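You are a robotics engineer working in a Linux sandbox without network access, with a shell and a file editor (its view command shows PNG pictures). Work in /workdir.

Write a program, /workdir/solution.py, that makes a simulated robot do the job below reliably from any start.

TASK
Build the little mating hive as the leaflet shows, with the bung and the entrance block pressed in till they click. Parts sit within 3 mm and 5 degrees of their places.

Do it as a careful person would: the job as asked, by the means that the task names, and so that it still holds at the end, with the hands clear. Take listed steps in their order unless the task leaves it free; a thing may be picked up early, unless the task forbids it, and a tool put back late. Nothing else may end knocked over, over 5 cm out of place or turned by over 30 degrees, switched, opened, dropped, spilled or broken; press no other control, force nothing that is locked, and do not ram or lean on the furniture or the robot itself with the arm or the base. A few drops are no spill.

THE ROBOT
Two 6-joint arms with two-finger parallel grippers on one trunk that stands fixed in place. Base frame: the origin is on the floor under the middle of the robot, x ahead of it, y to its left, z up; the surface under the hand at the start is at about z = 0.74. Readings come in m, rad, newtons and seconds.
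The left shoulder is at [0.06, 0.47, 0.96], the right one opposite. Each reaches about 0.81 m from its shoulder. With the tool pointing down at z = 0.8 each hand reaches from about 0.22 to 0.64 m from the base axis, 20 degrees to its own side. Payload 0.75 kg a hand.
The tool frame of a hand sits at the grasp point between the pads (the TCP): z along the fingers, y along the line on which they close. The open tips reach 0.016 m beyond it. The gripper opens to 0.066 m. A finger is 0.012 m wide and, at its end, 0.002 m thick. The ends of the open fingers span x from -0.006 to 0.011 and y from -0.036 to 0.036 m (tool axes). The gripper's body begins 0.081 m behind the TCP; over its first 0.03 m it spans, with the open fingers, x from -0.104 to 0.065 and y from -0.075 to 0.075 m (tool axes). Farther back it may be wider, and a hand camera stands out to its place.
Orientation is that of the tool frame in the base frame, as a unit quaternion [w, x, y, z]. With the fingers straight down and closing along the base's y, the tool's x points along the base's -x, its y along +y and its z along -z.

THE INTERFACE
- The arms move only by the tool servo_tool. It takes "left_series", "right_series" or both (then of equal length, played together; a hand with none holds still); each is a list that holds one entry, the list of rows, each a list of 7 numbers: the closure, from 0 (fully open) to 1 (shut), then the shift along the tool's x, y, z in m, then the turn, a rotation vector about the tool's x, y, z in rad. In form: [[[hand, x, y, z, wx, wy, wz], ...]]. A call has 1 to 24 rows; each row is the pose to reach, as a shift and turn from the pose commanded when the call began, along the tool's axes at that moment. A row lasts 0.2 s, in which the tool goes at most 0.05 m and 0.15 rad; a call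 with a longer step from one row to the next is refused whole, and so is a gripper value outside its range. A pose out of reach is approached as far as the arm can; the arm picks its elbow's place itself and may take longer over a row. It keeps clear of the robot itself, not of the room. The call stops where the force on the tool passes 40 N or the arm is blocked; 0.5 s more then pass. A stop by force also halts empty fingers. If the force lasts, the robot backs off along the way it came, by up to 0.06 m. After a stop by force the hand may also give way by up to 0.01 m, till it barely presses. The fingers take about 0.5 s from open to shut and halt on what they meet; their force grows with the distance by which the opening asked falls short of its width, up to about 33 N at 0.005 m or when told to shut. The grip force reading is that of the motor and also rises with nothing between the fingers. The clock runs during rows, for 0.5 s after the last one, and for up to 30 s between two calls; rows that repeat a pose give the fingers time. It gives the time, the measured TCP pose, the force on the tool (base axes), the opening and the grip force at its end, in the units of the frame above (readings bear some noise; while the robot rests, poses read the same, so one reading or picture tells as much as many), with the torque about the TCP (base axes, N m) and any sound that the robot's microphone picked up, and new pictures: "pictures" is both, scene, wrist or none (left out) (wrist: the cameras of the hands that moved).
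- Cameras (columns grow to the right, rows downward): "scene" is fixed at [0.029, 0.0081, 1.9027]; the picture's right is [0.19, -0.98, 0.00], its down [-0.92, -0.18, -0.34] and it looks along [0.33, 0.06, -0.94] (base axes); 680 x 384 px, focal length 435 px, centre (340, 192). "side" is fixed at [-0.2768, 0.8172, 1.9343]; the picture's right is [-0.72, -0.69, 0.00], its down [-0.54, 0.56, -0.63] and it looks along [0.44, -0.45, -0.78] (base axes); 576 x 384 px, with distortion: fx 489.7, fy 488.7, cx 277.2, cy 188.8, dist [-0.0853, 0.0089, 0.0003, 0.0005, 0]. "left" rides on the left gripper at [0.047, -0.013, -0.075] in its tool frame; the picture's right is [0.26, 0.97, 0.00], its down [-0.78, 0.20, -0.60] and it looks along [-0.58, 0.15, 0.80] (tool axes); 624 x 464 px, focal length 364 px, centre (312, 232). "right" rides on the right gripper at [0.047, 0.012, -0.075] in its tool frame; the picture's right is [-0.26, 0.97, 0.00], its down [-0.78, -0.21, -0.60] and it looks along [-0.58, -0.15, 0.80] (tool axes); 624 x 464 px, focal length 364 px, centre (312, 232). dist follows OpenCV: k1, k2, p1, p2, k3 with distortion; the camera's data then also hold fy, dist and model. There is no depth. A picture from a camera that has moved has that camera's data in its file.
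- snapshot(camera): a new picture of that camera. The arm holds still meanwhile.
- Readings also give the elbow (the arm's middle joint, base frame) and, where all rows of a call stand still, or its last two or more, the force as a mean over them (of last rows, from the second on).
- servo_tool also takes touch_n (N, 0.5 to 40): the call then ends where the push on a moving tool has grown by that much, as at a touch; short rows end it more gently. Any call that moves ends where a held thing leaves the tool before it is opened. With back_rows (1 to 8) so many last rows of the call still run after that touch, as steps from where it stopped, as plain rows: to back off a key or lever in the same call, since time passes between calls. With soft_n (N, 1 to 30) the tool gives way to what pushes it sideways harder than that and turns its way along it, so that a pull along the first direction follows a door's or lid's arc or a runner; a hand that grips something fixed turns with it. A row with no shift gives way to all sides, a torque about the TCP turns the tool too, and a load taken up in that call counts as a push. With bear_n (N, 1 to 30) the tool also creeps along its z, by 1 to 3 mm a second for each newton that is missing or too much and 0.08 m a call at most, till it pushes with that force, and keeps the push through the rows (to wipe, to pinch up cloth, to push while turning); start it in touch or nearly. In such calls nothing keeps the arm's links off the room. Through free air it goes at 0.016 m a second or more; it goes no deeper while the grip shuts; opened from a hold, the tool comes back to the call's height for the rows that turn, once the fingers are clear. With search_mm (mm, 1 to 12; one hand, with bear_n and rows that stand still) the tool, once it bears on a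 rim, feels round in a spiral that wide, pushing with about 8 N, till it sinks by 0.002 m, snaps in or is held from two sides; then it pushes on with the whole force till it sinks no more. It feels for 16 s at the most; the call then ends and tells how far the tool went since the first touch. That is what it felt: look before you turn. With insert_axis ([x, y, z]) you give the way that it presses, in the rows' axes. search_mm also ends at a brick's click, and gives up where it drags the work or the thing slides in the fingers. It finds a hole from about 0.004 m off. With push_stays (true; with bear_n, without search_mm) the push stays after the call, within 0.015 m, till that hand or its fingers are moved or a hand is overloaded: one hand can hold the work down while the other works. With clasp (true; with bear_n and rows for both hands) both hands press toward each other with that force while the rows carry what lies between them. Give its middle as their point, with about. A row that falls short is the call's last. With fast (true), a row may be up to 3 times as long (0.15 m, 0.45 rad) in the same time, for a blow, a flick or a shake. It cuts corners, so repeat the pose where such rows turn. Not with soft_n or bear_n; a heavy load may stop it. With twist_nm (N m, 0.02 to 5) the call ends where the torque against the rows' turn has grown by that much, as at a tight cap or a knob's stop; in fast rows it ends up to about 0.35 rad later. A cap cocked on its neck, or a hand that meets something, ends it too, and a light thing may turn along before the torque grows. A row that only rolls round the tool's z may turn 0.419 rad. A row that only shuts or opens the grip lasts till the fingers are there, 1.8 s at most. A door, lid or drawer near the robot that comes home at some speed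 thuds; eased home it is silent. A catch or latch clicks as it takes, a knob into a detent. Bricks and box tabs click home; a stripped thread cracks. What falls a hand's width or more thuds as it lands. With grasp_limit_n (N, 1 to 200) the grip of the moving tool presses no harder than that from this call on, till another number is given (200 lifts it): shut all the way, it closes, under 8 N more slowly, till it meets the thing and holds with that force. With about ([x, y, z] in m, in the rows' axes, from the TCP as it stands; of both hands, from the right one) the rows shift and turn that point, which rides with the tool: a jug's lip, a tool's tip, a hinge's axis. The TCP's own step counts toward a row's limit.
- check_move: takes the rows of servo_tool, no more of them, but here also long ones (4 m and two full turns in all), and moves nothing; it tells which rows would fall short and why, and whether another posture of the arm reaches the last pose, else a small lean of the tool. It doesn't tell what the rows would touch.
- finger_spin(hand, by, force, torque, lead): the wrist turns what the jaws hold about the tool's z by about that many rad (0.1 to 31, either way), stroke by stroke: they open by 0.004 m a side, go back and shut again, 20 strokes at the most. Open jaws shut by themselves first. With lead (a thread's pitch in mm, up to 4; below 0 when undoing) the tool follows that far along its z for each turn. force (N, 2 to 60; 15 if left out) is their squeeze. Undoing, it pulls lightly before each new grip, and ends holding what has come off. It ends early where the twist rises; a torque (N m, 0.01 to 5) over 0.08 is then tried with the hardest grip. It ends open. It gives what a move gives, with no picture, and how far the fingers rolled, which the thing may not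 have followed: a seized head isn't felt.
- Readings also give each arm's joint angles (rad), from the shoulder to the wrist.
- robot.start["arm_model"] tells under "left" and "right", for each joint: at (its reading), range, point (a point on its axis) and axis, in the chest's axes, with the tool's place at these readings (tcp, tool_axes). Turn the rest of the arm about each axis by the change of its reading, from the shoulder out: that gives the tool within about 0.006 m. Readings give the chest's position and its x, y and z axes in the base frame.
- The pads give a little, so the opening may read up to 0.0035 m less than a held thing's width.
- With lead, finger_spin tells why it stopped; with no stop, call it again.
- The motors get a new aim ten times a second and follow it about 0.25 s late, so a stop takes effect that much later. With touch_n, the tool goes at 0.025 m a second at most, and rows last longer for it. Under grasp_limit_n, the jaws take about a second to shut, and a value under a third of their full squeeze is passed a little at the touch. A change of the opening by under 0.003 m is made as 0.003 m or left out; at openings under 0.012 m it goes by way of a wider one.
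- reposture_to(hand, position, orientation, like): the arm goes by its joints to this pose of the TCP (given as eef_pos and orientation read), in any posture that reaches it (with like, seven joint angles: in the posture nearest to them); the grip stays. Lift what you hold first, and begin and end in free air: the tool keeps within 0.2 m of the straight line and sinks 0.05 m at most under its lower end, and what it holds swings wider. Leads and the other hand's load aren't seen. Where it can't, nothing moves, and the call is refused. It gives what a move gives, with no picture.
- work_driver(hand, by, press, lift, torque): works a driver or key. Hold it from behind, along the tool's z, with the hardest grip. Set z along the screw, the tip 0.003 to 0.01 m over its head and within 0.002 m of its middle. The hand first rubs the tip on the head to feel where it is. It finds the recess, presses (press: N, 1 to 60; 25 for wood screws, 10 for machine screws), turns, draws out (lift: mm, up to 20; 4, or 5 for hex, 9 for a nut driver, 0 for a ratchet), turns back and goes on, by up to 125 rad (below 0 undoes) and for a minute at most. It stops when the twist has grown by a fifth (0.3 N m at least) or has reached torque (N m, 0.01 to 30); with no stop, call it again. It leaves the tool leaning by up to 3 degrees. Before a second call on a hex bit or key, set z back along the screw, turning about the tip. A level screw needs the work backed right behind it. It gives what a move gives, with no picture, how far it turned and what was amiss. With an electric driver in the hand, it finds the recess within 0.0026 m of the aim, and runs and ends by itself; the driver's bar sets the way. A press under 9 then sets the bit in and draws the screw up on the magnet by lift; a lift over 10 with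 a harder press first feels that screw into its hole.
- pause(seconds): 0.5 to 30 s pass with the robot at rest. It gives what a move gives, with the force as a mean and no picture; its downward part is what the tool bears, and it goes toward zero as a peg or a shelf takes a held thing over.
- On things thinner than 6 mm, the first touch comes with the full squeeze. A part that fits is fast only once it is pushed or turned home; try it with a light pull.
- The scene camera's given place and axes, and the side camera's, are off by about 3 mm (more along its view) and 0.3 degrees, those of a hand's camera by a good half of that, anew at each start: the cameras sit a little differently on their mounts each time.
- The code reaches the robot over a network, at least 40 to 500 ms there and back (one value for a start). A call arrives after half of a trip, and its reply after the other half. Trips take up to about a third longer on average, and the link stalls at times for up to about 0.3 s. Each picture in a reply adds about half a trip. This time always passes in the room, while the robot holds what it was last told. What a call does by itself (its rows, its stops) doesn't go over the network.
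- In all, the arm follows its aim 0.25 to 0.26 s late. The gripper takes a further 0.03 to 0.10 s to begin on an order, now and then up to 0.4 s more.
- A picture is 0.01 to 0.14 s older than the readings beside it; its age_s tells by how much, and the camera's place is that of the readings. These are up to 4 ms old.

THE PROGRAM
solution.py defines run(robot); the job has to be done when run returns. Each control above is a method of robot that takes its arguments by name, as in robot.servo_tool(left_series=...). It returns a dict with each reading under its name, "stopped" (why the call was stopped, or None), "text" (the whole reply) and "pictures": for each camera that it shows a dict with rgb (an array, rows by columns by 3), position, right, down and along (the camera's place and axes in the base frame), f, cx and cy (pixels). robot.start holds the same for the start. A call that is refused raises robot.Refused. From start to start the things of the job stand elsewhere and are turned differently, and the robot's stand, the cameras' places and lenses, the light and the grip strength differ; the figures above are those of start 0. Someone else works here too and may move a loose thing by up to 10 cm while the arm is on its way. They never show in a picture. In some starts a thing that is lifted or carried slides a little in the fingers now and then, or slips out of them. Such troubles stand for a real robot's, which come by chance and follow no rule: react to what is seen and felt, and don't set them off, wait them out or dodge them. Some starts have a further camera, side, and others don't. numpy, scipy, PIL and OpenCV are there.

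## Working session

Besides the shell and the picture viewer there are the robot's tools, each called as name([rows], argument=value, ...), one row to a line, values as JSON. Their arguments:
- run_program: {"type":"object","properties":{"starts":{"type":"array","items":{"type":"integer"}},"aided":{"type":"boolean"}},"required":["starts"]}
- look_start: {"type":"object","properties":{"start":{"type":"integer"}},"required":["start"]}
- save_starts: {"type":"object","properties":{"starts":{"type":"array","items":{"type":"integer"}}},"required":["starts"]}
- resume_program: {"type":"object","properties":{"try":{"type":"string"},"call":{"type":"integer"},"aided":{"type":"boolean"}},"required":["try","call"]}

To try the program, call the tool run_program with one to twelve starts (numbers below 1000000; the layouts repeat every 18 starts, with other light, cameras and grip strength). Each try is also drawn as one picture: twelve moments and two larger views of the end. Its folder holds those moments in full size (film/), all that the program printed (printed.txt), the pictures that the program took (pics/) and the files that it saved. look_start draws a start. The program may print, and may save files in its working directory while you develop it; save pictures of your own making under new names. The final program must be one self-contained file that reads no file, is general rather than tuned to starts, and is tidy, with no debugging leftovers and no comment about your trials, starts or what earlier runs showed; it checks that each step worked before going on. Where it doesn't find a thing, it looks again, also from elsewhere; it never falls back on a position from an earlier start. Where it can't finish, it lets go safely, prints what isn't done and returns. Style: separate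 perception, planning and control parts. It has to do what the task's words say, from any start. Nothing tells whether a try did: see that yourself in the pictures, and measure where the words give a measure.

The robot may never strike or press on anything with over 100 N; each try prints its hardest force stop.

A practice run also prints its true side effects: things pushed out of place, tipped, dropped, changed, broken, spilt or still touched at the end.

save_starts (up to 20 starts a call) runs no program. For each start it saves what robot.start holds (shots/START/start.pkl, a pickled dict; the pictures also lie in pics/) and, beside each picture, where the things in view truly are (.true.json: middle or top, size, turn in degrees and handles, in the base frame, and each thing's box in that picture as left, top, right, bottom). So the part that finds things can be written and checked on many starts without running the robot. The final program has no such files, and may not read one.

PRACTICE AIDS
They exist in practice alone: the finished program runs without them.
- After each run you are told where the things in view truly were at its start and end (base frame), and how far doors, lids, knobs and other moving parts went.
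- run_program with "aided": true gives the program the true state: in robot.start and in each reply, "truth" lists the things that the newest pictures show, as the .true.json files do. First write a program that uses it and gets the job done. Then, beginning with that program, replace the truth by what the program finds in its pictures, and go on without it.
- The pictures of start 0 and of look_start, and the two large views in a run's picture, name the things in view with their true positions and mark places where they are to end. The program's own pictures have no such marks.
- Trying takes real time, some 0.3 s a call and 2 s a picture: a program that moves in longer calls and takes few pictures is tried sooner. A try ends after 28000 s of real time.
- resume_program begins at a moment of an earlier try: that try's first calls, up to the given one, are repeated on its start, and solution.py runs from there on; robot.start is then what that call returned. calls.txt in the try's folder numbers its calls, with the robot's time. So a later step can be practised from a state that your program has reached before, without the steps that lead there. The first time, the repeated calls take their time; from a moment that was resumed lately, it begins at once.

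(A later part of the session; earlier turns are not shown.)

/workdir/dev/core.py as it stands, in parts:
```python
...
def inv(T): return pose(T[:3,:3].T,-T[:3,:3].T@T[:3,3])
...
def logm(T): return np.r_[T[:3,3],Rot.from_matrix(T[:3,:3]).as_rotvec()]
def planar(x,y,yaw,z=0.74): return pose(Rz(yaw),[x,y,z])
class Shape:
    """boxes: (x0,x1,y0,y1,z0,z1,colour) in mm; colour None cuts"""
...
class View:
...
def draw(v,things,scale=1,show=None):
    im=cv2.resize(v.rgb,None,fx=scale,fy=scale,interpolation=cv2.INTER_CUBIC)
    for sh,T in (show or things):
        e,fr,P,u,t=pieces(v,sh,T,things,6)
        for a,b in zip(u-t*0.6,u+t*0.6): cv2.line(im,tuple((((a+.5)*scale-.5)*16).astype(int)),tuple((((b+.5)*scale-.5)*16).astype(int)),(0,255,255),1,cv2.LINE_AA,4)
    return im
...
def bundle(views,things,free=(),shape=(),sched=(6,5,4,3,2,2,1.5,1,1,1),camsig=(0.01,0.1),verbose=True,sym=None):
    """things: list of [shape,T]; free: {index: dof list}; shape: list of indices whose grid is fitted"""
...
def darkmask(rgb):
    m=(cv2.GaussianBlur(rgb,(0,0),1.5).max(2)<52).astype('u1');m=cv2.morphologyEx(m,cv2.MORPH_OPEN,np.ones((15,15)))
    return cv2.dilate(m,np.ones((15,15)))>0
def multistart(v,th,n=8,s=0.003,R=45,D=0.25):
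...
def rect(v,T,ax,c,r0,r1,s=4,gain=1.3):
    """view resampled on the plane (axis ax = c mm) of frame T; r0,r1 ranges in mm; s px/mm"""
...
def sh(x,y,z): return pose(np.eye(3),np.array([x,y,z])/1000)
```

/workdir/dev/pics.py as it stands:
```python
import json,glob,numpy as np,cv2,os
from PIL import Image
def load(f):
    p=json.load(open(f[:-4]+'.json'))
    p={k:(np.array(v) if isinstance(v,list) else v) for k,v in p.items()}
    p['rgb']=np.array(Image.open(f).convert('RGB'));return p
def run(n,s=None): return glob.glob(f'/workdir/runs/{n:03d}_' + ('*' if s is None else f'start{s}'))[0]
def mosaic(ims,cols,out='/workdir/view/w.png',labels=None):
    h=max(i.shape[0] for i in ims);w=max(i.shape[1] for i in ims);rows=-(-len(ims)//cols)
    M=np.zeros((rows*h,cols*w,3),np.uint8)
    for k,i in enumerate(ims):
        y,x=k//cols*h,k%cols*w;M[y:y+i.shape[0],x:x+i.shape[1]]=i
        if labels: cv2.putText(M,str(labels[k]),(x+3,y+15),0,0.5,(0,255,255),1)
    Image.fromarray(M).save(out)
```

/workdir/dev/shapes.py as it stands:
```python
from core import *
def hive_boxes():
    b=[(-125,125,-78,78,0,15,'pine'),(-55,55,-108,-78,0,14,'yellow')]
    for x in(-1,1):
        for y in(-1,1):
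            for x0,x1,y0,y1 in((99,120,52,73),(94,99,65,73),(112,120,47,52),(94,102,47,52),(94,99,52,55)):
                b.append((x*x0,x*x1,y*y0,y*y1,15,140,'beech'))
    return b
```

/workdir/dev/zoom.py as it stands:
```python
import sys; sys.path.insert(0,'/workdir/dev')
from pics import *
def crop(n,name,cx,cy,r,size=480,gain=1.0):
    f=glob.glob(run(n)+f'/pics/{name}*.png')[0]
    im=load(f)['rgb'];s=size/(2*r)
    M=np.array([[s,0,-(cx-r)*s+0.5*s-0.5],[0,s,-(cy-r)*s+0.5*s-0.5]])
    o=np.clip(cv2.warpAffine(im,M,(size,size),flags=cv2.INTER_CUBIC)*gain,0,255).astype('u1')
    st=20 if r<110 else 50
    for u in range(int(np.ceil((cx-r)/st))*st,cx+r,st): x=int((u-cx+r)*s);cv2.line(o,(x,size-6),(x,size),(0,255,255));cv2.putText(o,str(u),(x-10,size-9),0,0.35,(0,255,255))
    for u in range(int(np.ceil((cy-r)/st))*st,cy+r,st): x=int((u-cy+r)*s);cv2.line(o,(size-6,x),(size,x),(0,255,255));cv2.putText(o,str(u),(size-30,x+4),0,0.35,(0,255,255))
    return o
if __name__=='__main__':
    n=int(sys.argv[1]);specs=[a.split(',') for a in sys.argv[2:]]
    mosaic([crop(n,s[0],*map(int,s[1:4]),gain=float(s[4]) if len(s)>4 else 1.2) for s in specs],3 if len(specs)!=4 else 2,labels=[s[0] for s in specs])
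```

View /workdir/view/w.png

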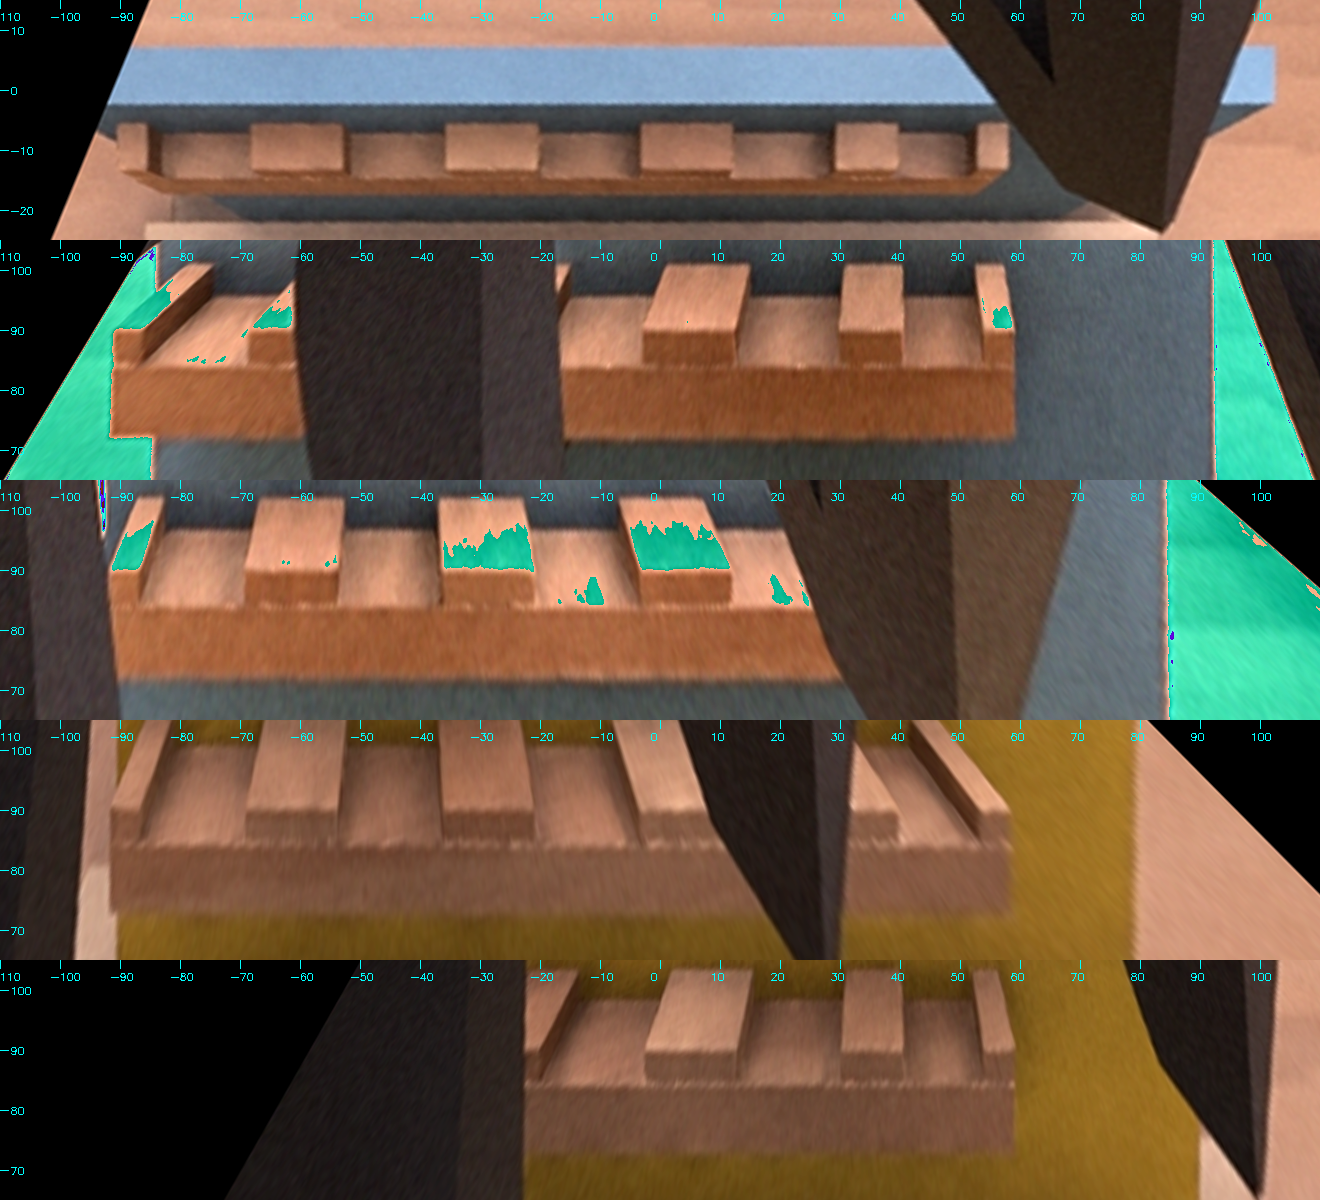

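View /workdir/view/w2.png

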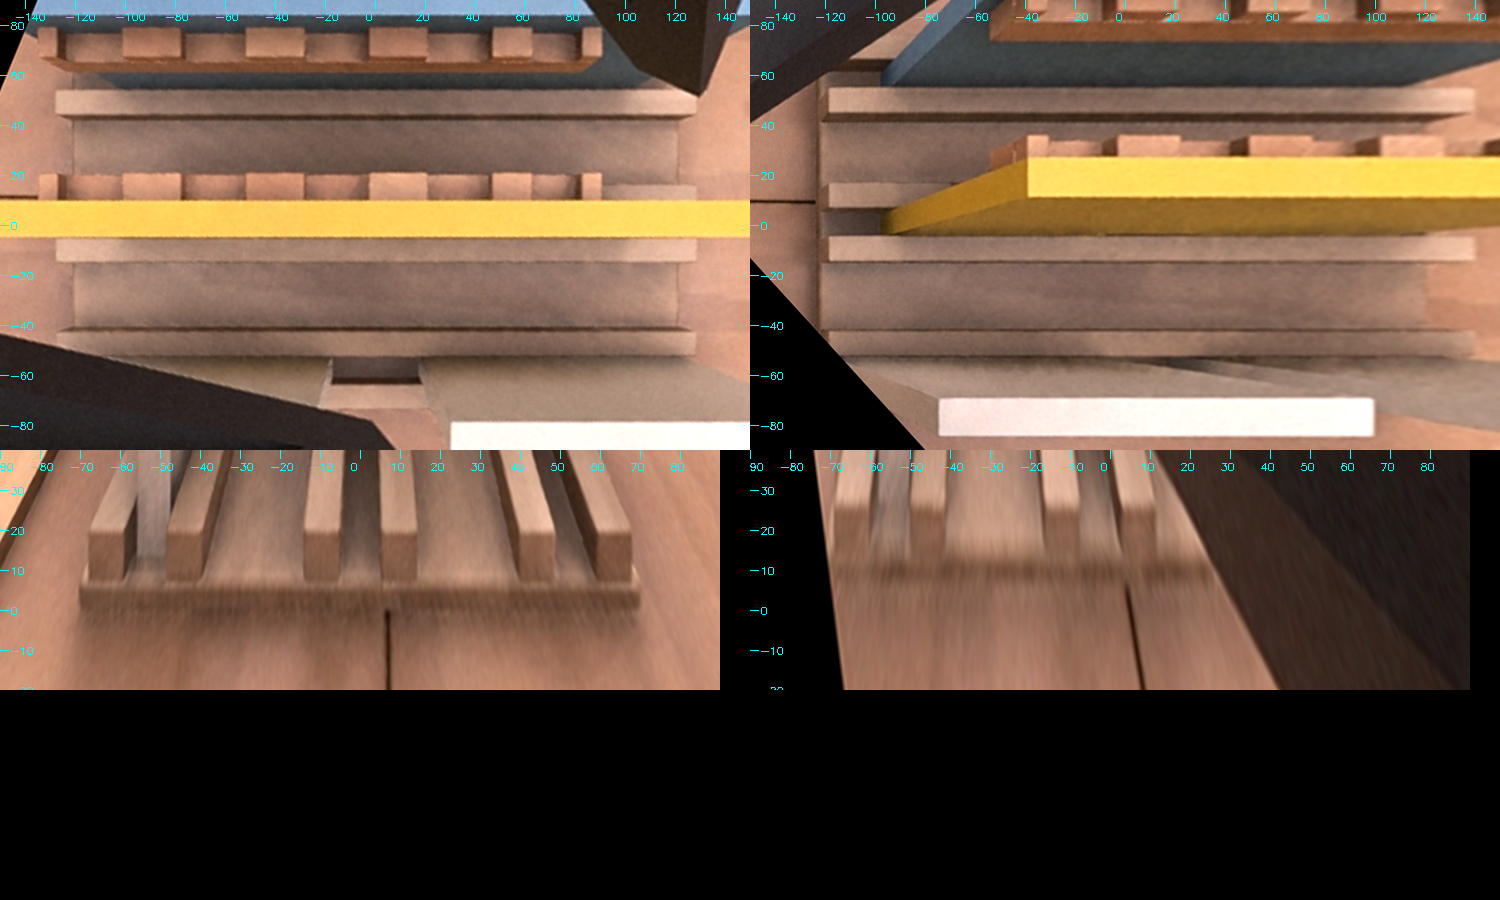

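```bash
cd /workdir; cat >> dev/shapes.py <<'E'
def long_wall(side,colour):
    y0,y1=side*4.5,side*12.5
    b=[(-98,98,-4.5,4.5,0,100,colour),(-91.3,58.5,y0,y1,72,84,'beech')]
    return b+[(x0,x1,y0,y1,84,90,'beech') for x0,x1 in((-91.3,-86.3),(-69,-53.5),(-36.5,-21),(-3.5,12.5),(29.8,40),(53.5,58.5))]
def rack():
    return [(-122,122,-70,70,0,8,'grey')]+[(-120,120,y+s*5.2,y+s*14,8,22,'grey') for y in(-52,0,52) for s in(-1,1)]
E
cat > /tmp/a.py <<'E'
import sys,pickle; sys.path.insert(0,'dev')
from shapes import *
from pics import *
vs,th=pickle.load(open('/tmp/w.pkl','rb'))
th[0][0]=Shape(long_wall(-1,'blue'));th[1][0]=Shape(long_wall(1,'yellow'))
th.append([Shape(rack()),th[1][1]@sh(0,0,-8)])
bundle(vs,th,free={k:[0,1,3,5] for k in (1,2,3,4)},shape=[],sched=(3,2,2,1.5))
bundle(vs,th,free={k:[0,1,3,5] for k in (1,2,3,4)},shape=[0,1,2,4],sched=(2,2,2,1.5,1,1,1,1))
for k in range(4): d=logm(inv(th[4][1])@th[k][1]);print((d[:3]*1e3).round(1),np.degrees(d[3:]).round(2))
fs=[f for f in sorted(glob.glob(run(5)+'/pics/*.png')) if '000_' not in f]
vs=[View(load(f),darkmask(load(f)['rgb'])) for f in fs[41:49]]
th=[[Shape([(-8,8,-54,54,-14,0,'b')]),planar(x,y,np.radians(-91),0.85)] for x,y in((.259,-.139),(.258,-.186),(.257,-.233),(.256,-.28))]+[[Shape([(-6,6,-54,54,-14,0,'b')]),planar(.255,-.327,np.radians(-91),0.85)]]
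for v in vs: multistart(v,th)
bundle(vs[:5],th,free={k:[0,1,5] for k in (0,1,3,4)},sched=(4,3,3,2,2,2,1.5,1,1,1))
print([multistart(v,th,R=10) for v in vs])
pickle.dump((vs,th),open('/tmp/f.pkl','wb'))
mosaic([rect(vs[4],th[4][1],0,2,(-70,70),(-120,10),4,1.5),rect(vs[2],th[4][1],0,2,(-70,70),(-120,10),4,1.5),rect(vs[7],th[0][1],0,-8,(-70,70),(-120,10),4,1.8),rect(vs[1],th[2][1],1,58,(-130,10),(-120,10),4,1.5),rect(vs[0],th[2][1],2,-14,(-10,130),(-65,65),4,1.1),rect(vs[6],th[2][1],1,58,(-130,10),(-120,10),4,1.5)],3)
E
time python3 /tmp/a.py
```

```text
[(442, 0.72), (561, 0.8), (845, 0.74), (606, 0.69), (698, 0.78), (548, 0.55), (545, 0.73), (822, 0.68), (585, 0.79), (738, 0.78), (669, 0.7)]
[(444, 0.84), (558, 0.84), (779, 0.7), (604, 0.73), (677, 0.82), (549, 0.66), (546, 0.8), (835, 0.77), (587, 0.86), (783, 0.84), (668, 0.75)]
0 x -98>-98.0 -91.3>-92.0 -86.3>-87.0 -69>-69.3 -53.5>-53.9 -36.5>-36.3 -21>-20.7 -3.5>-3.3 12.5>12.3 29.8>29.8 40>40.2 53.5>53.9 58.5>59.1 98>98.0
0 y -12.5>-12.5 -4.5>-4.6 4.5>4.5
0 z 0>0.0 72>71.9 84>83.8 90>89.7 100>100.0
1 x -98>-98.0 -91.3>-92.1 -86.3>-87.0 -69>-69.3 -53.5>-53.9 -36.5>-36.2 -21>-20.9 -3.5>-3.3 12.5>12.3 29.8>29.8 40>40.3 53.5>53.9 58.5>59.0 98>98.0
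1 y -4.5>-4.5 4.5>4.6 12.5>12.5
1 z 0>-0.0 72>72.2 84>83.8 90>89.7 100>100.1
2 x -51>-51.0 51>51.0
2 y -4.5>-4.5 4.5>4.5
2 z 0>-0.0 100>100.0
4 x -122>-122.0 -120>-120.3 120>120.4 122>122.0
4 y -70>-70.0 -66>-66.3 -57.2>-57.5 -46.8>-47.3 -38>-38.7 -14>-14.2 -5.2>-5.9 5.2>5.2 14>14.5 38>37.4 46.8>46.7 57.2>56.2 66>66.1 70>70.0
4 z 0>-0.0 8>7.3 22>22.0
[-0.2 55.7  7.1] [-0.92  0.    0.02]
[-0.1 -0.7  8. ] [-0.96 -0.   -0.  ]
[-68.4 -56.7   8.9] [-0.97  0.    0.02]
[ 68.3 -56.7   8.9] [-0.98  0.    0.01]
[(280, 0.93), (201, 0.89), (263, 0.91), (250, 0.92), (241, 0.82)]
[0.93, 0.89, 0.92, 0.92, 0.86, 0.75, 0.76, 0.56]
real	0m22.252s
user	0m26.887s
sys	0m0.488s
```

View /workdir/view/w.png

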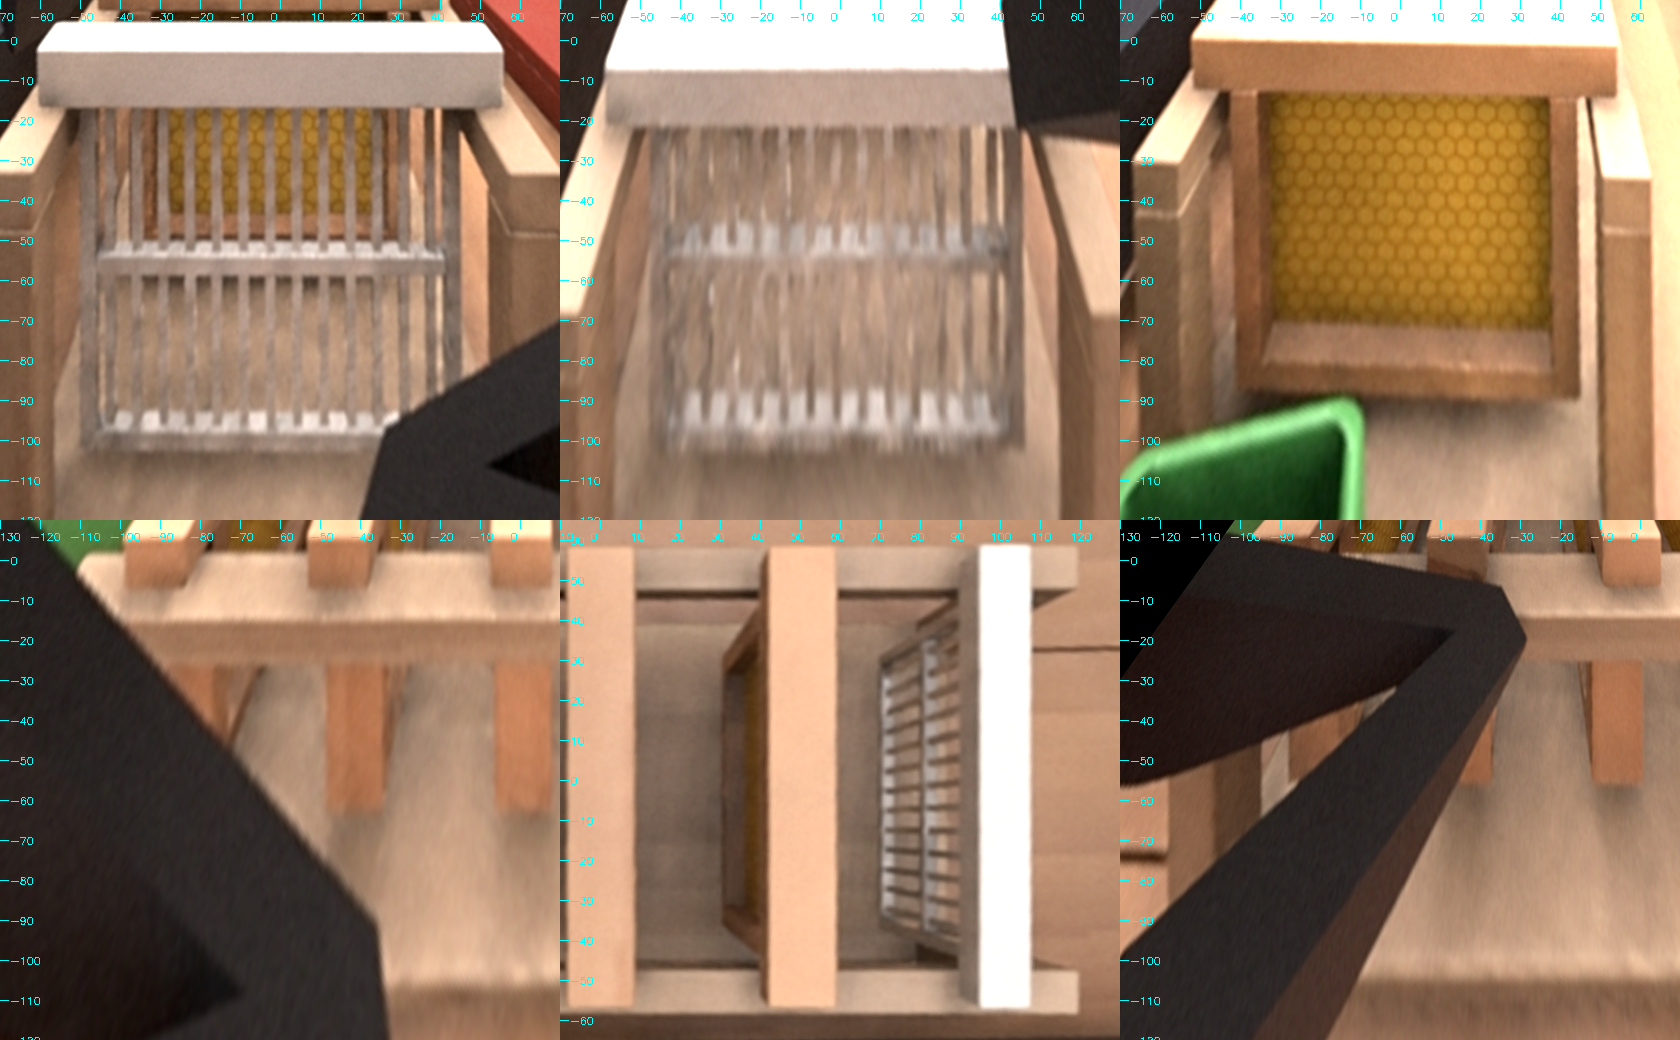

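```bash
cd /workdir; cat >> dev/shapes.py <<'E'
def rack():
    return [(-122,122,-74,74,0,8,'grey')]+[(-120,120,y+s*5.5,y+s*14.5,8,22,'grey') for y in(-56,0,56) for s in(-1,1)]
def frame():
    return [(-7,7,-43,43,-90,-14,'beech'),(-7,7,-36,36,-83,-14,None),(-1.5,1.5,-36,36,-83,-14,'wax'),(-8,8,-54,54,-14,0,'beech')]
def excluder():
    return [(-2,2,-46,46,-97,-14,'steel'),(-6,6,-54,54,-14,0,'white')]
def holder():
    b=[(-118,118,-58,58,0,6,'grey')]
    for s in(-1,1):
        b+=[(-117,117,s*47,s*57,86,96,'grey')]+[(t*107,t*117,s*47,s*57,6,86,'grey') for t in(-1,1)]
    return b
E
cat > /tmp/a.py <<'E'
import sys,pickle; sys.path.insert(0,'dev')
from shapes import *
from pics import *
vs,th=pickle.load(open('/tmp/w.pkl','rb'))
th[0][0]=Shape(long_wall(-1,'blue'));th[1][0]=Shape(long_wall(1,'yellow'))
th.append([Shape(rack()),th[1][1]@sh(0,0,-8)])
bundle(vs,th,free={k:[0,1,3,5] for k in (1,2,3,4)},shape=[],sched=(3,2,2,1.5))
bundle(vs,th,free={k:[0,1,3,5] for k in (1,2,3,4)},shape=[4],sched=(2,2,2,1.5,1,1,1,1))
ims=[draw(vs[4],th),draw(vs[10],th)]
vs,th=pickle.load(open('/tmp/f.pkl','rb'))
F=Shape(frame())
for k in range(4): th[k][0]=Shape(frame())
th[4][0]=Shape(excluder());th.append([Shape(holder()),th[2][1]@sh(0,0,-110)])
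vs=vs[:4]+vs[6:]
bundle(vs,th,free={k:[0,1,5] for k in (0,1,3,4,5)},sched=(4,3,3,2,2))
bundle(vs,th,free={k:[0,1,5] for k in (0,1,3,4,5)},shape=[0,3,5],sched=(2.9,2.9,2,2,1.5,1,1,1))
ims+=[draw(vs[k],th) for k in(1,2,3,5)]
mosaic(ims,3)
E
time python3 /tmp/a.py;python3 dev/zoom.py 5 146,320,230,110,1.3 148,320,230,100,1.3 154,330,240,110,1.3 186,150,200,110 184,230,150,110 103,270,200,90 >/dev/null; cp view/w.png view/w2.png; python3 /tmp/a.py >/dev/null
```

```text
[(469, 0.82), (584, 0.88), (739, 0.93), (610, 0.83), (647, 0.87), (537, 0.62), (566, 0.76), (786, 0.73), (616, 0.88), (786, 0.84), (649, 0.81)]
[(471, 0.86), (588, 0.88), (742, 0.93), (595, 0.89), (650, 0.9), (530, 0.86), (556, 0.88), (788, 0.83), (574, 0.89), (789, 0.86), (645, 0.84)]
4 x -122>-122.0 -120>-120.8 120>121.5 122>122.0
4 y -74>-74.0 -70.5>-70.5 -61.5>-61.4 -50.5>-50.2 -41.5>-41.3 -14.5>-14.8 -5.5>-5.5 5.5>5.6 14.5>14.7 41.5>41.3 50.5>50.6 61.5>61.6 70.5>70.4 74>74.0
4 z 0>0.0 8>8.1 22>21.9
[(534, 0.69), (493, 0.62), (434, 0.73), (466, 0.67), (408, 0.56), (353, 0.54)]
[(551, 0.83), (499, 0.83), (434, 0.76), (486, 0.77), (410, 0.76), (342, 0.77)]
0 x -8>-8.0 -7>-7.5 -1.5>-1.5? 1.5>1.5? 7>8.1 8>8.0
0 y -54>-54.0 -43>-43.7 -36>-36.7 36>37.4 43>44.1 54>54.0
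0 z -90>-90.0 -83>-82.9 -14>-13.2 0>-0.0
3 x -8>-8.0 -7>-7.9 -1.5>-1.5? 1.5>1.5? 7>7.9 8>8.0
3 y -54>-54.0 -43>-43.9 -36>-37.0 36>37.3 43>44.2 54>54.0
3 z -90>-90.0 -83>-86.3? -14>-13.3 0>-0.0
5 x -118>-118.0 -117>-118.8 -107>-107.5 107>107.2 117>118.3 118>118.0
5 y -58>-58.0 -57>-56.7 -47>-47.0 47>47.2 57>58.0 58>58.0
5 z 0>0.0 6>6.0 86>85.0 96>96.0
real	0m7.045s
user	0m11.916s
sys	0m0.096s
```

View /workdir/view/w.png

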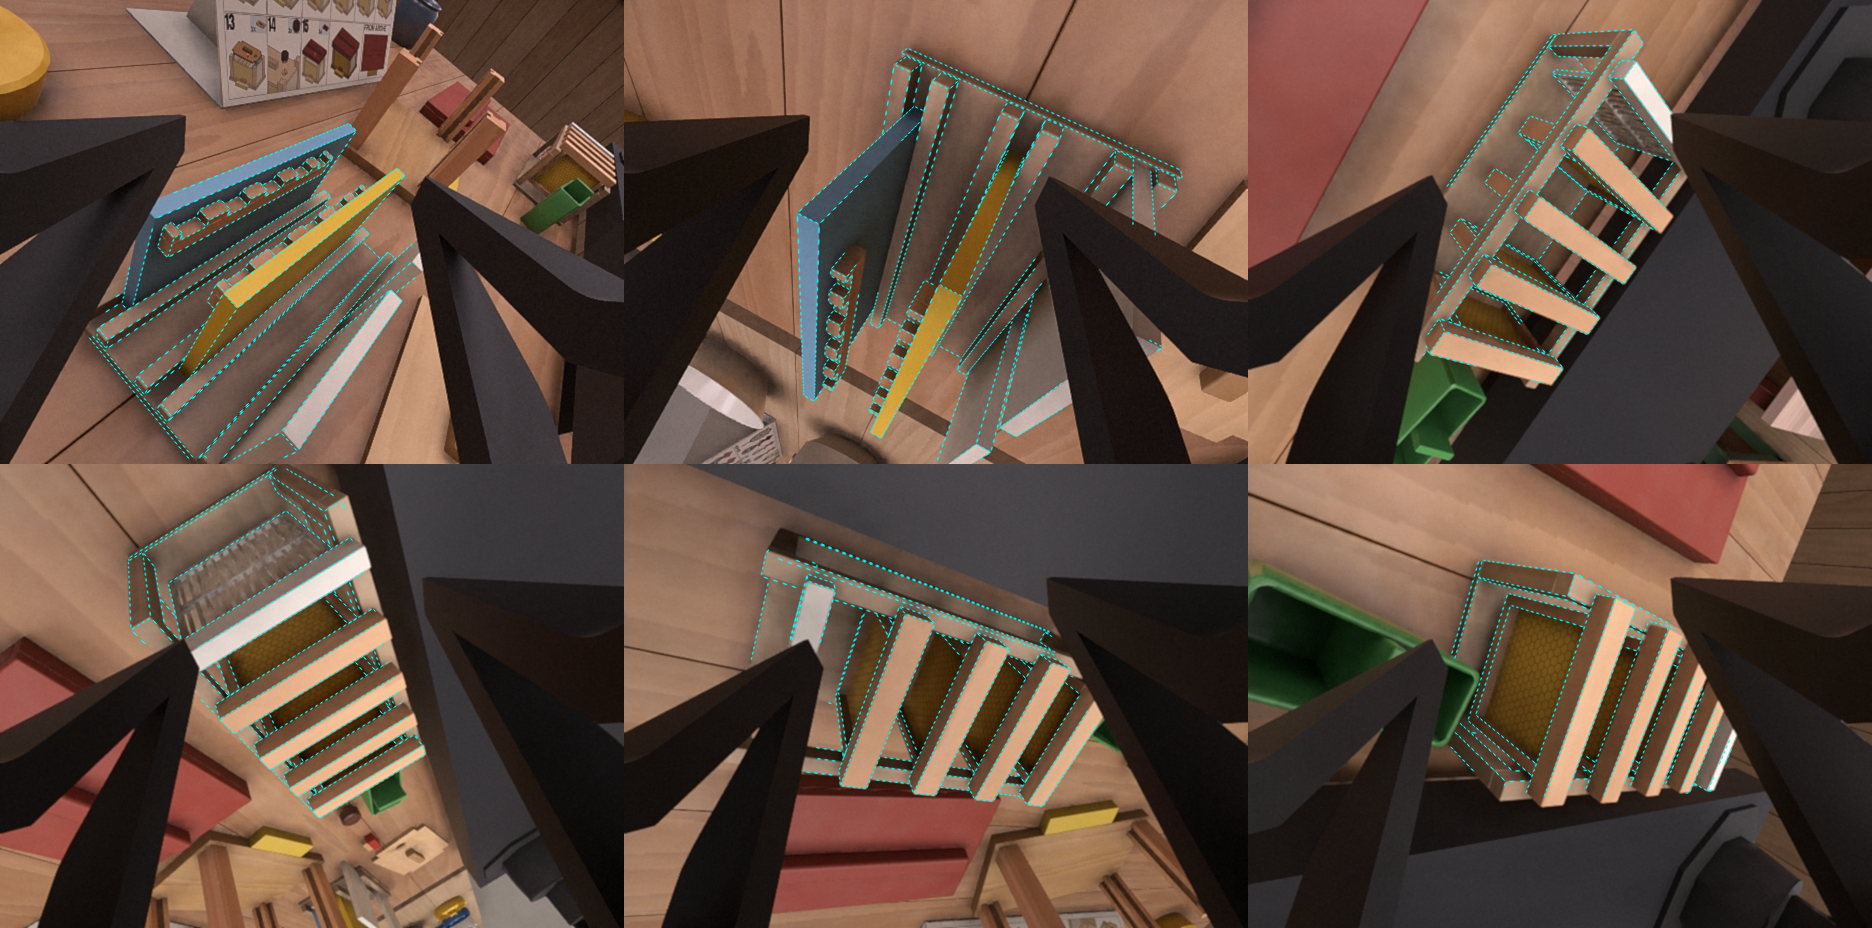

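View /workdir/view/w2.png

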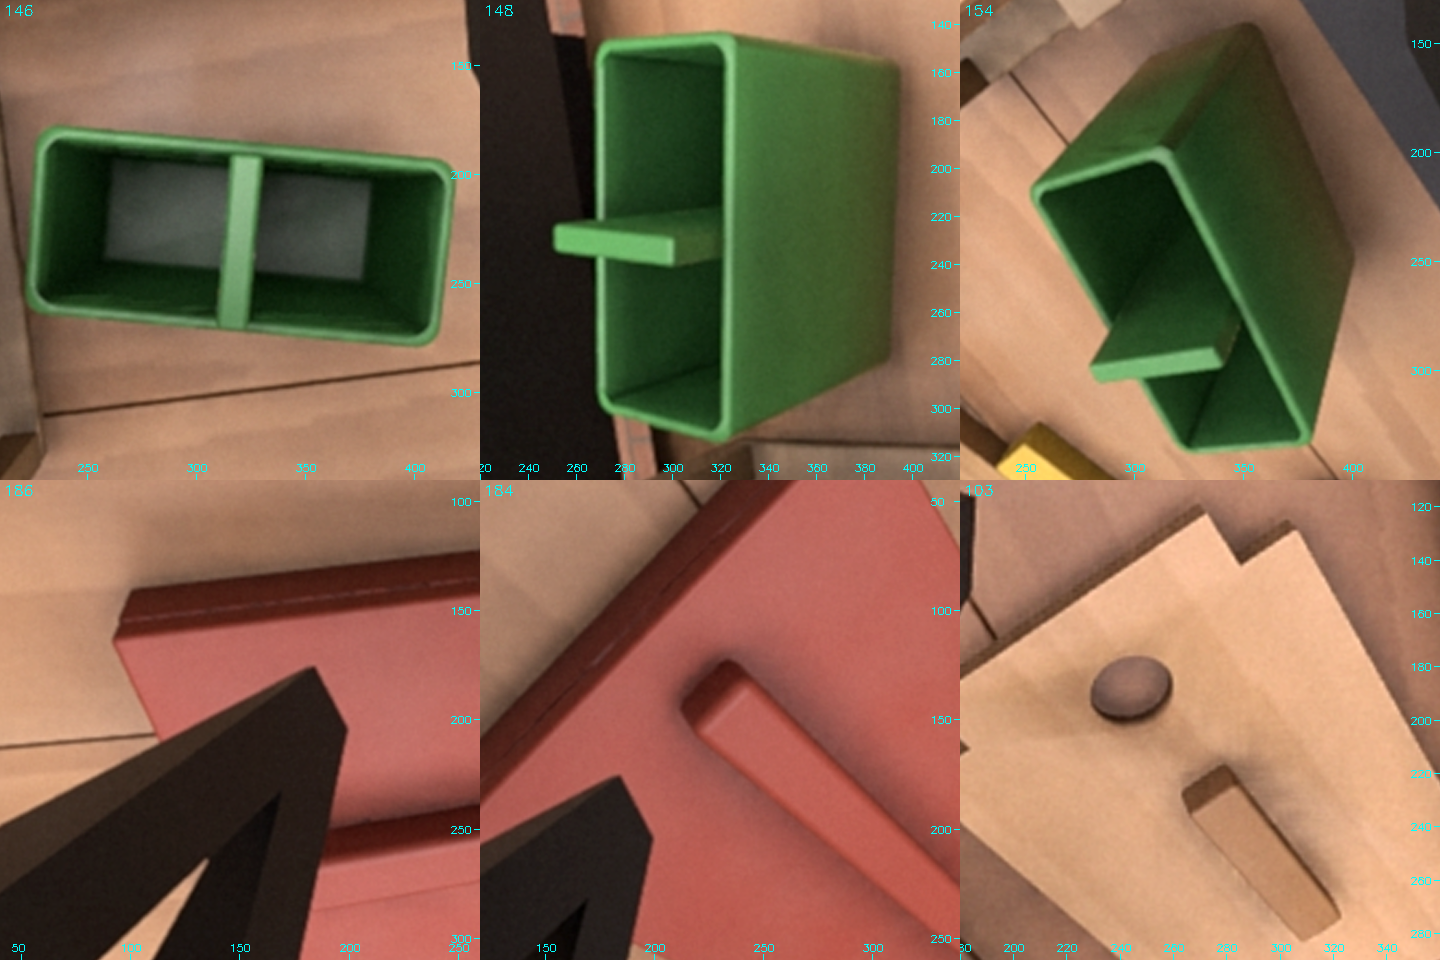

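```bash
cd /workdir; cat >> dev/shapes.py <<'E'
def feeder(): return [(-20,20,-44,44,0,78,'green'),(-17.5,17.5,-41.5,41.5,30,78,None),(-17,17,-3,3,30,96,'green')]
def crown(): return [(-111,111,-46,46,0,6,'pine'),(-93,93,-64,64,0,6,'pine'),(-35,35,-7,7,6,22,'beech')]
def roof(): return [(-128.5,128.5,-81.5,81.5,0,28,'red'),(-112,112,-9,9,28,46,'red')]
def block(): return [(-24,24,-16,0,0,16,'red'),(-20,20,0,9,3,13,'pine')]
E
cat > /tmp/a.py <<'E'
import sys,pickle; sys.path.insert(0,'dev')
from shapes import *
from pics import *
fs=[f for f in sorted(glob.glob(run(5)+'/pics/*.png')) if '000_' not in f]
ims=[];out={}
for name,b,idx,T in(('feeder',feeder(),range(37,41),planar(.25,-.048,np.radians(-12))),('crown',crown(),range(25,29),planar(.265,.419,np.radians(-80))),('roof',roof(),range(49,53),planar(.471,-.211,np.radians(-86))),('block',block(),range(29,33),planar(.319,.246,np.radians(-88))@sh(0,3.5,0))):
    vs=[View(load(fs[i]),darkmask(load(fs[i])['rgb']) if name!='feeder' else None) for i in idx];th=[[Shape(b),T]];print(name)
    for v in vs: multistart(v,th,D=0.25 if name in('crown','roof') else 0.14)
    bundle(vs,th,shape=[0],sched=(2.99,)*6+(2,2,2,1.5,1,1,1),camsig=(0.005,0.05))
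    ims+=[draw(v,th)[60:400,140:500] if name in('feeder','block') else cv2.resize(draw(v,th),(457,340),interpolation=cv2.INTER_AREA) for v in vs];out[name]=(vs,th)
pickle.dump(out,open('/tmp/o.pkl','wb'))
mosaic(ims,4)
E
time python3 /tmp/a.py
```

```text
feeder
[(121, 0.71), (124, 0.86), (130, 0.83), (137, 0.72)]
0 x -20>-20.0 -17.5>-17.5 -17>-17.0 17>17.2 17.5>17.7 20>20.0
0 y -44>-44.0 -41.5>-41.7 -3>-2.6 3>3.1 41.5>42.0 44>44.0
0 z 0>-0.0 30>30.0? 78>79.6 96>96.0
crown
[(130, 0.9), (175, 0.93), (117, 0.95), (120, 0.88)]
0 x -111>-111.0 -93>-92.5 -35>-36.7 35>38.6 93>92.5 111>111.0
0 y -64>-64.0 -46>-45.6 -7>-8.3 7>8.9 46>45.5 64>64.0
0 z 0>0.0 6>7.9 22>22.0
roof
[(181, 0.93), (181, 0.92), (202, 0.8), (188, 0.83)]
0 x -128.5>-128.5 -112>-109.2 112>109.9 128.5>128.5
0 y -81.5>-81.5 -9>-9.0 9>9.8 81.5>81.5
0 z 0>0.0 28>28.7 46>46.0
block
[(46, 0.96), (70, 0.99), (49, 0.84), (42, 0.76)]
0 x -24>-24.0 -20>-19.6 20>19.8 24>24.0
0 y -16>-16.0 0>0.1 9>9.0
0 z 0>0.0 3>4.1 13>12.3 16>16.0
real	0m11.974s
user	0m11.534s
sys	0m0.633s
```

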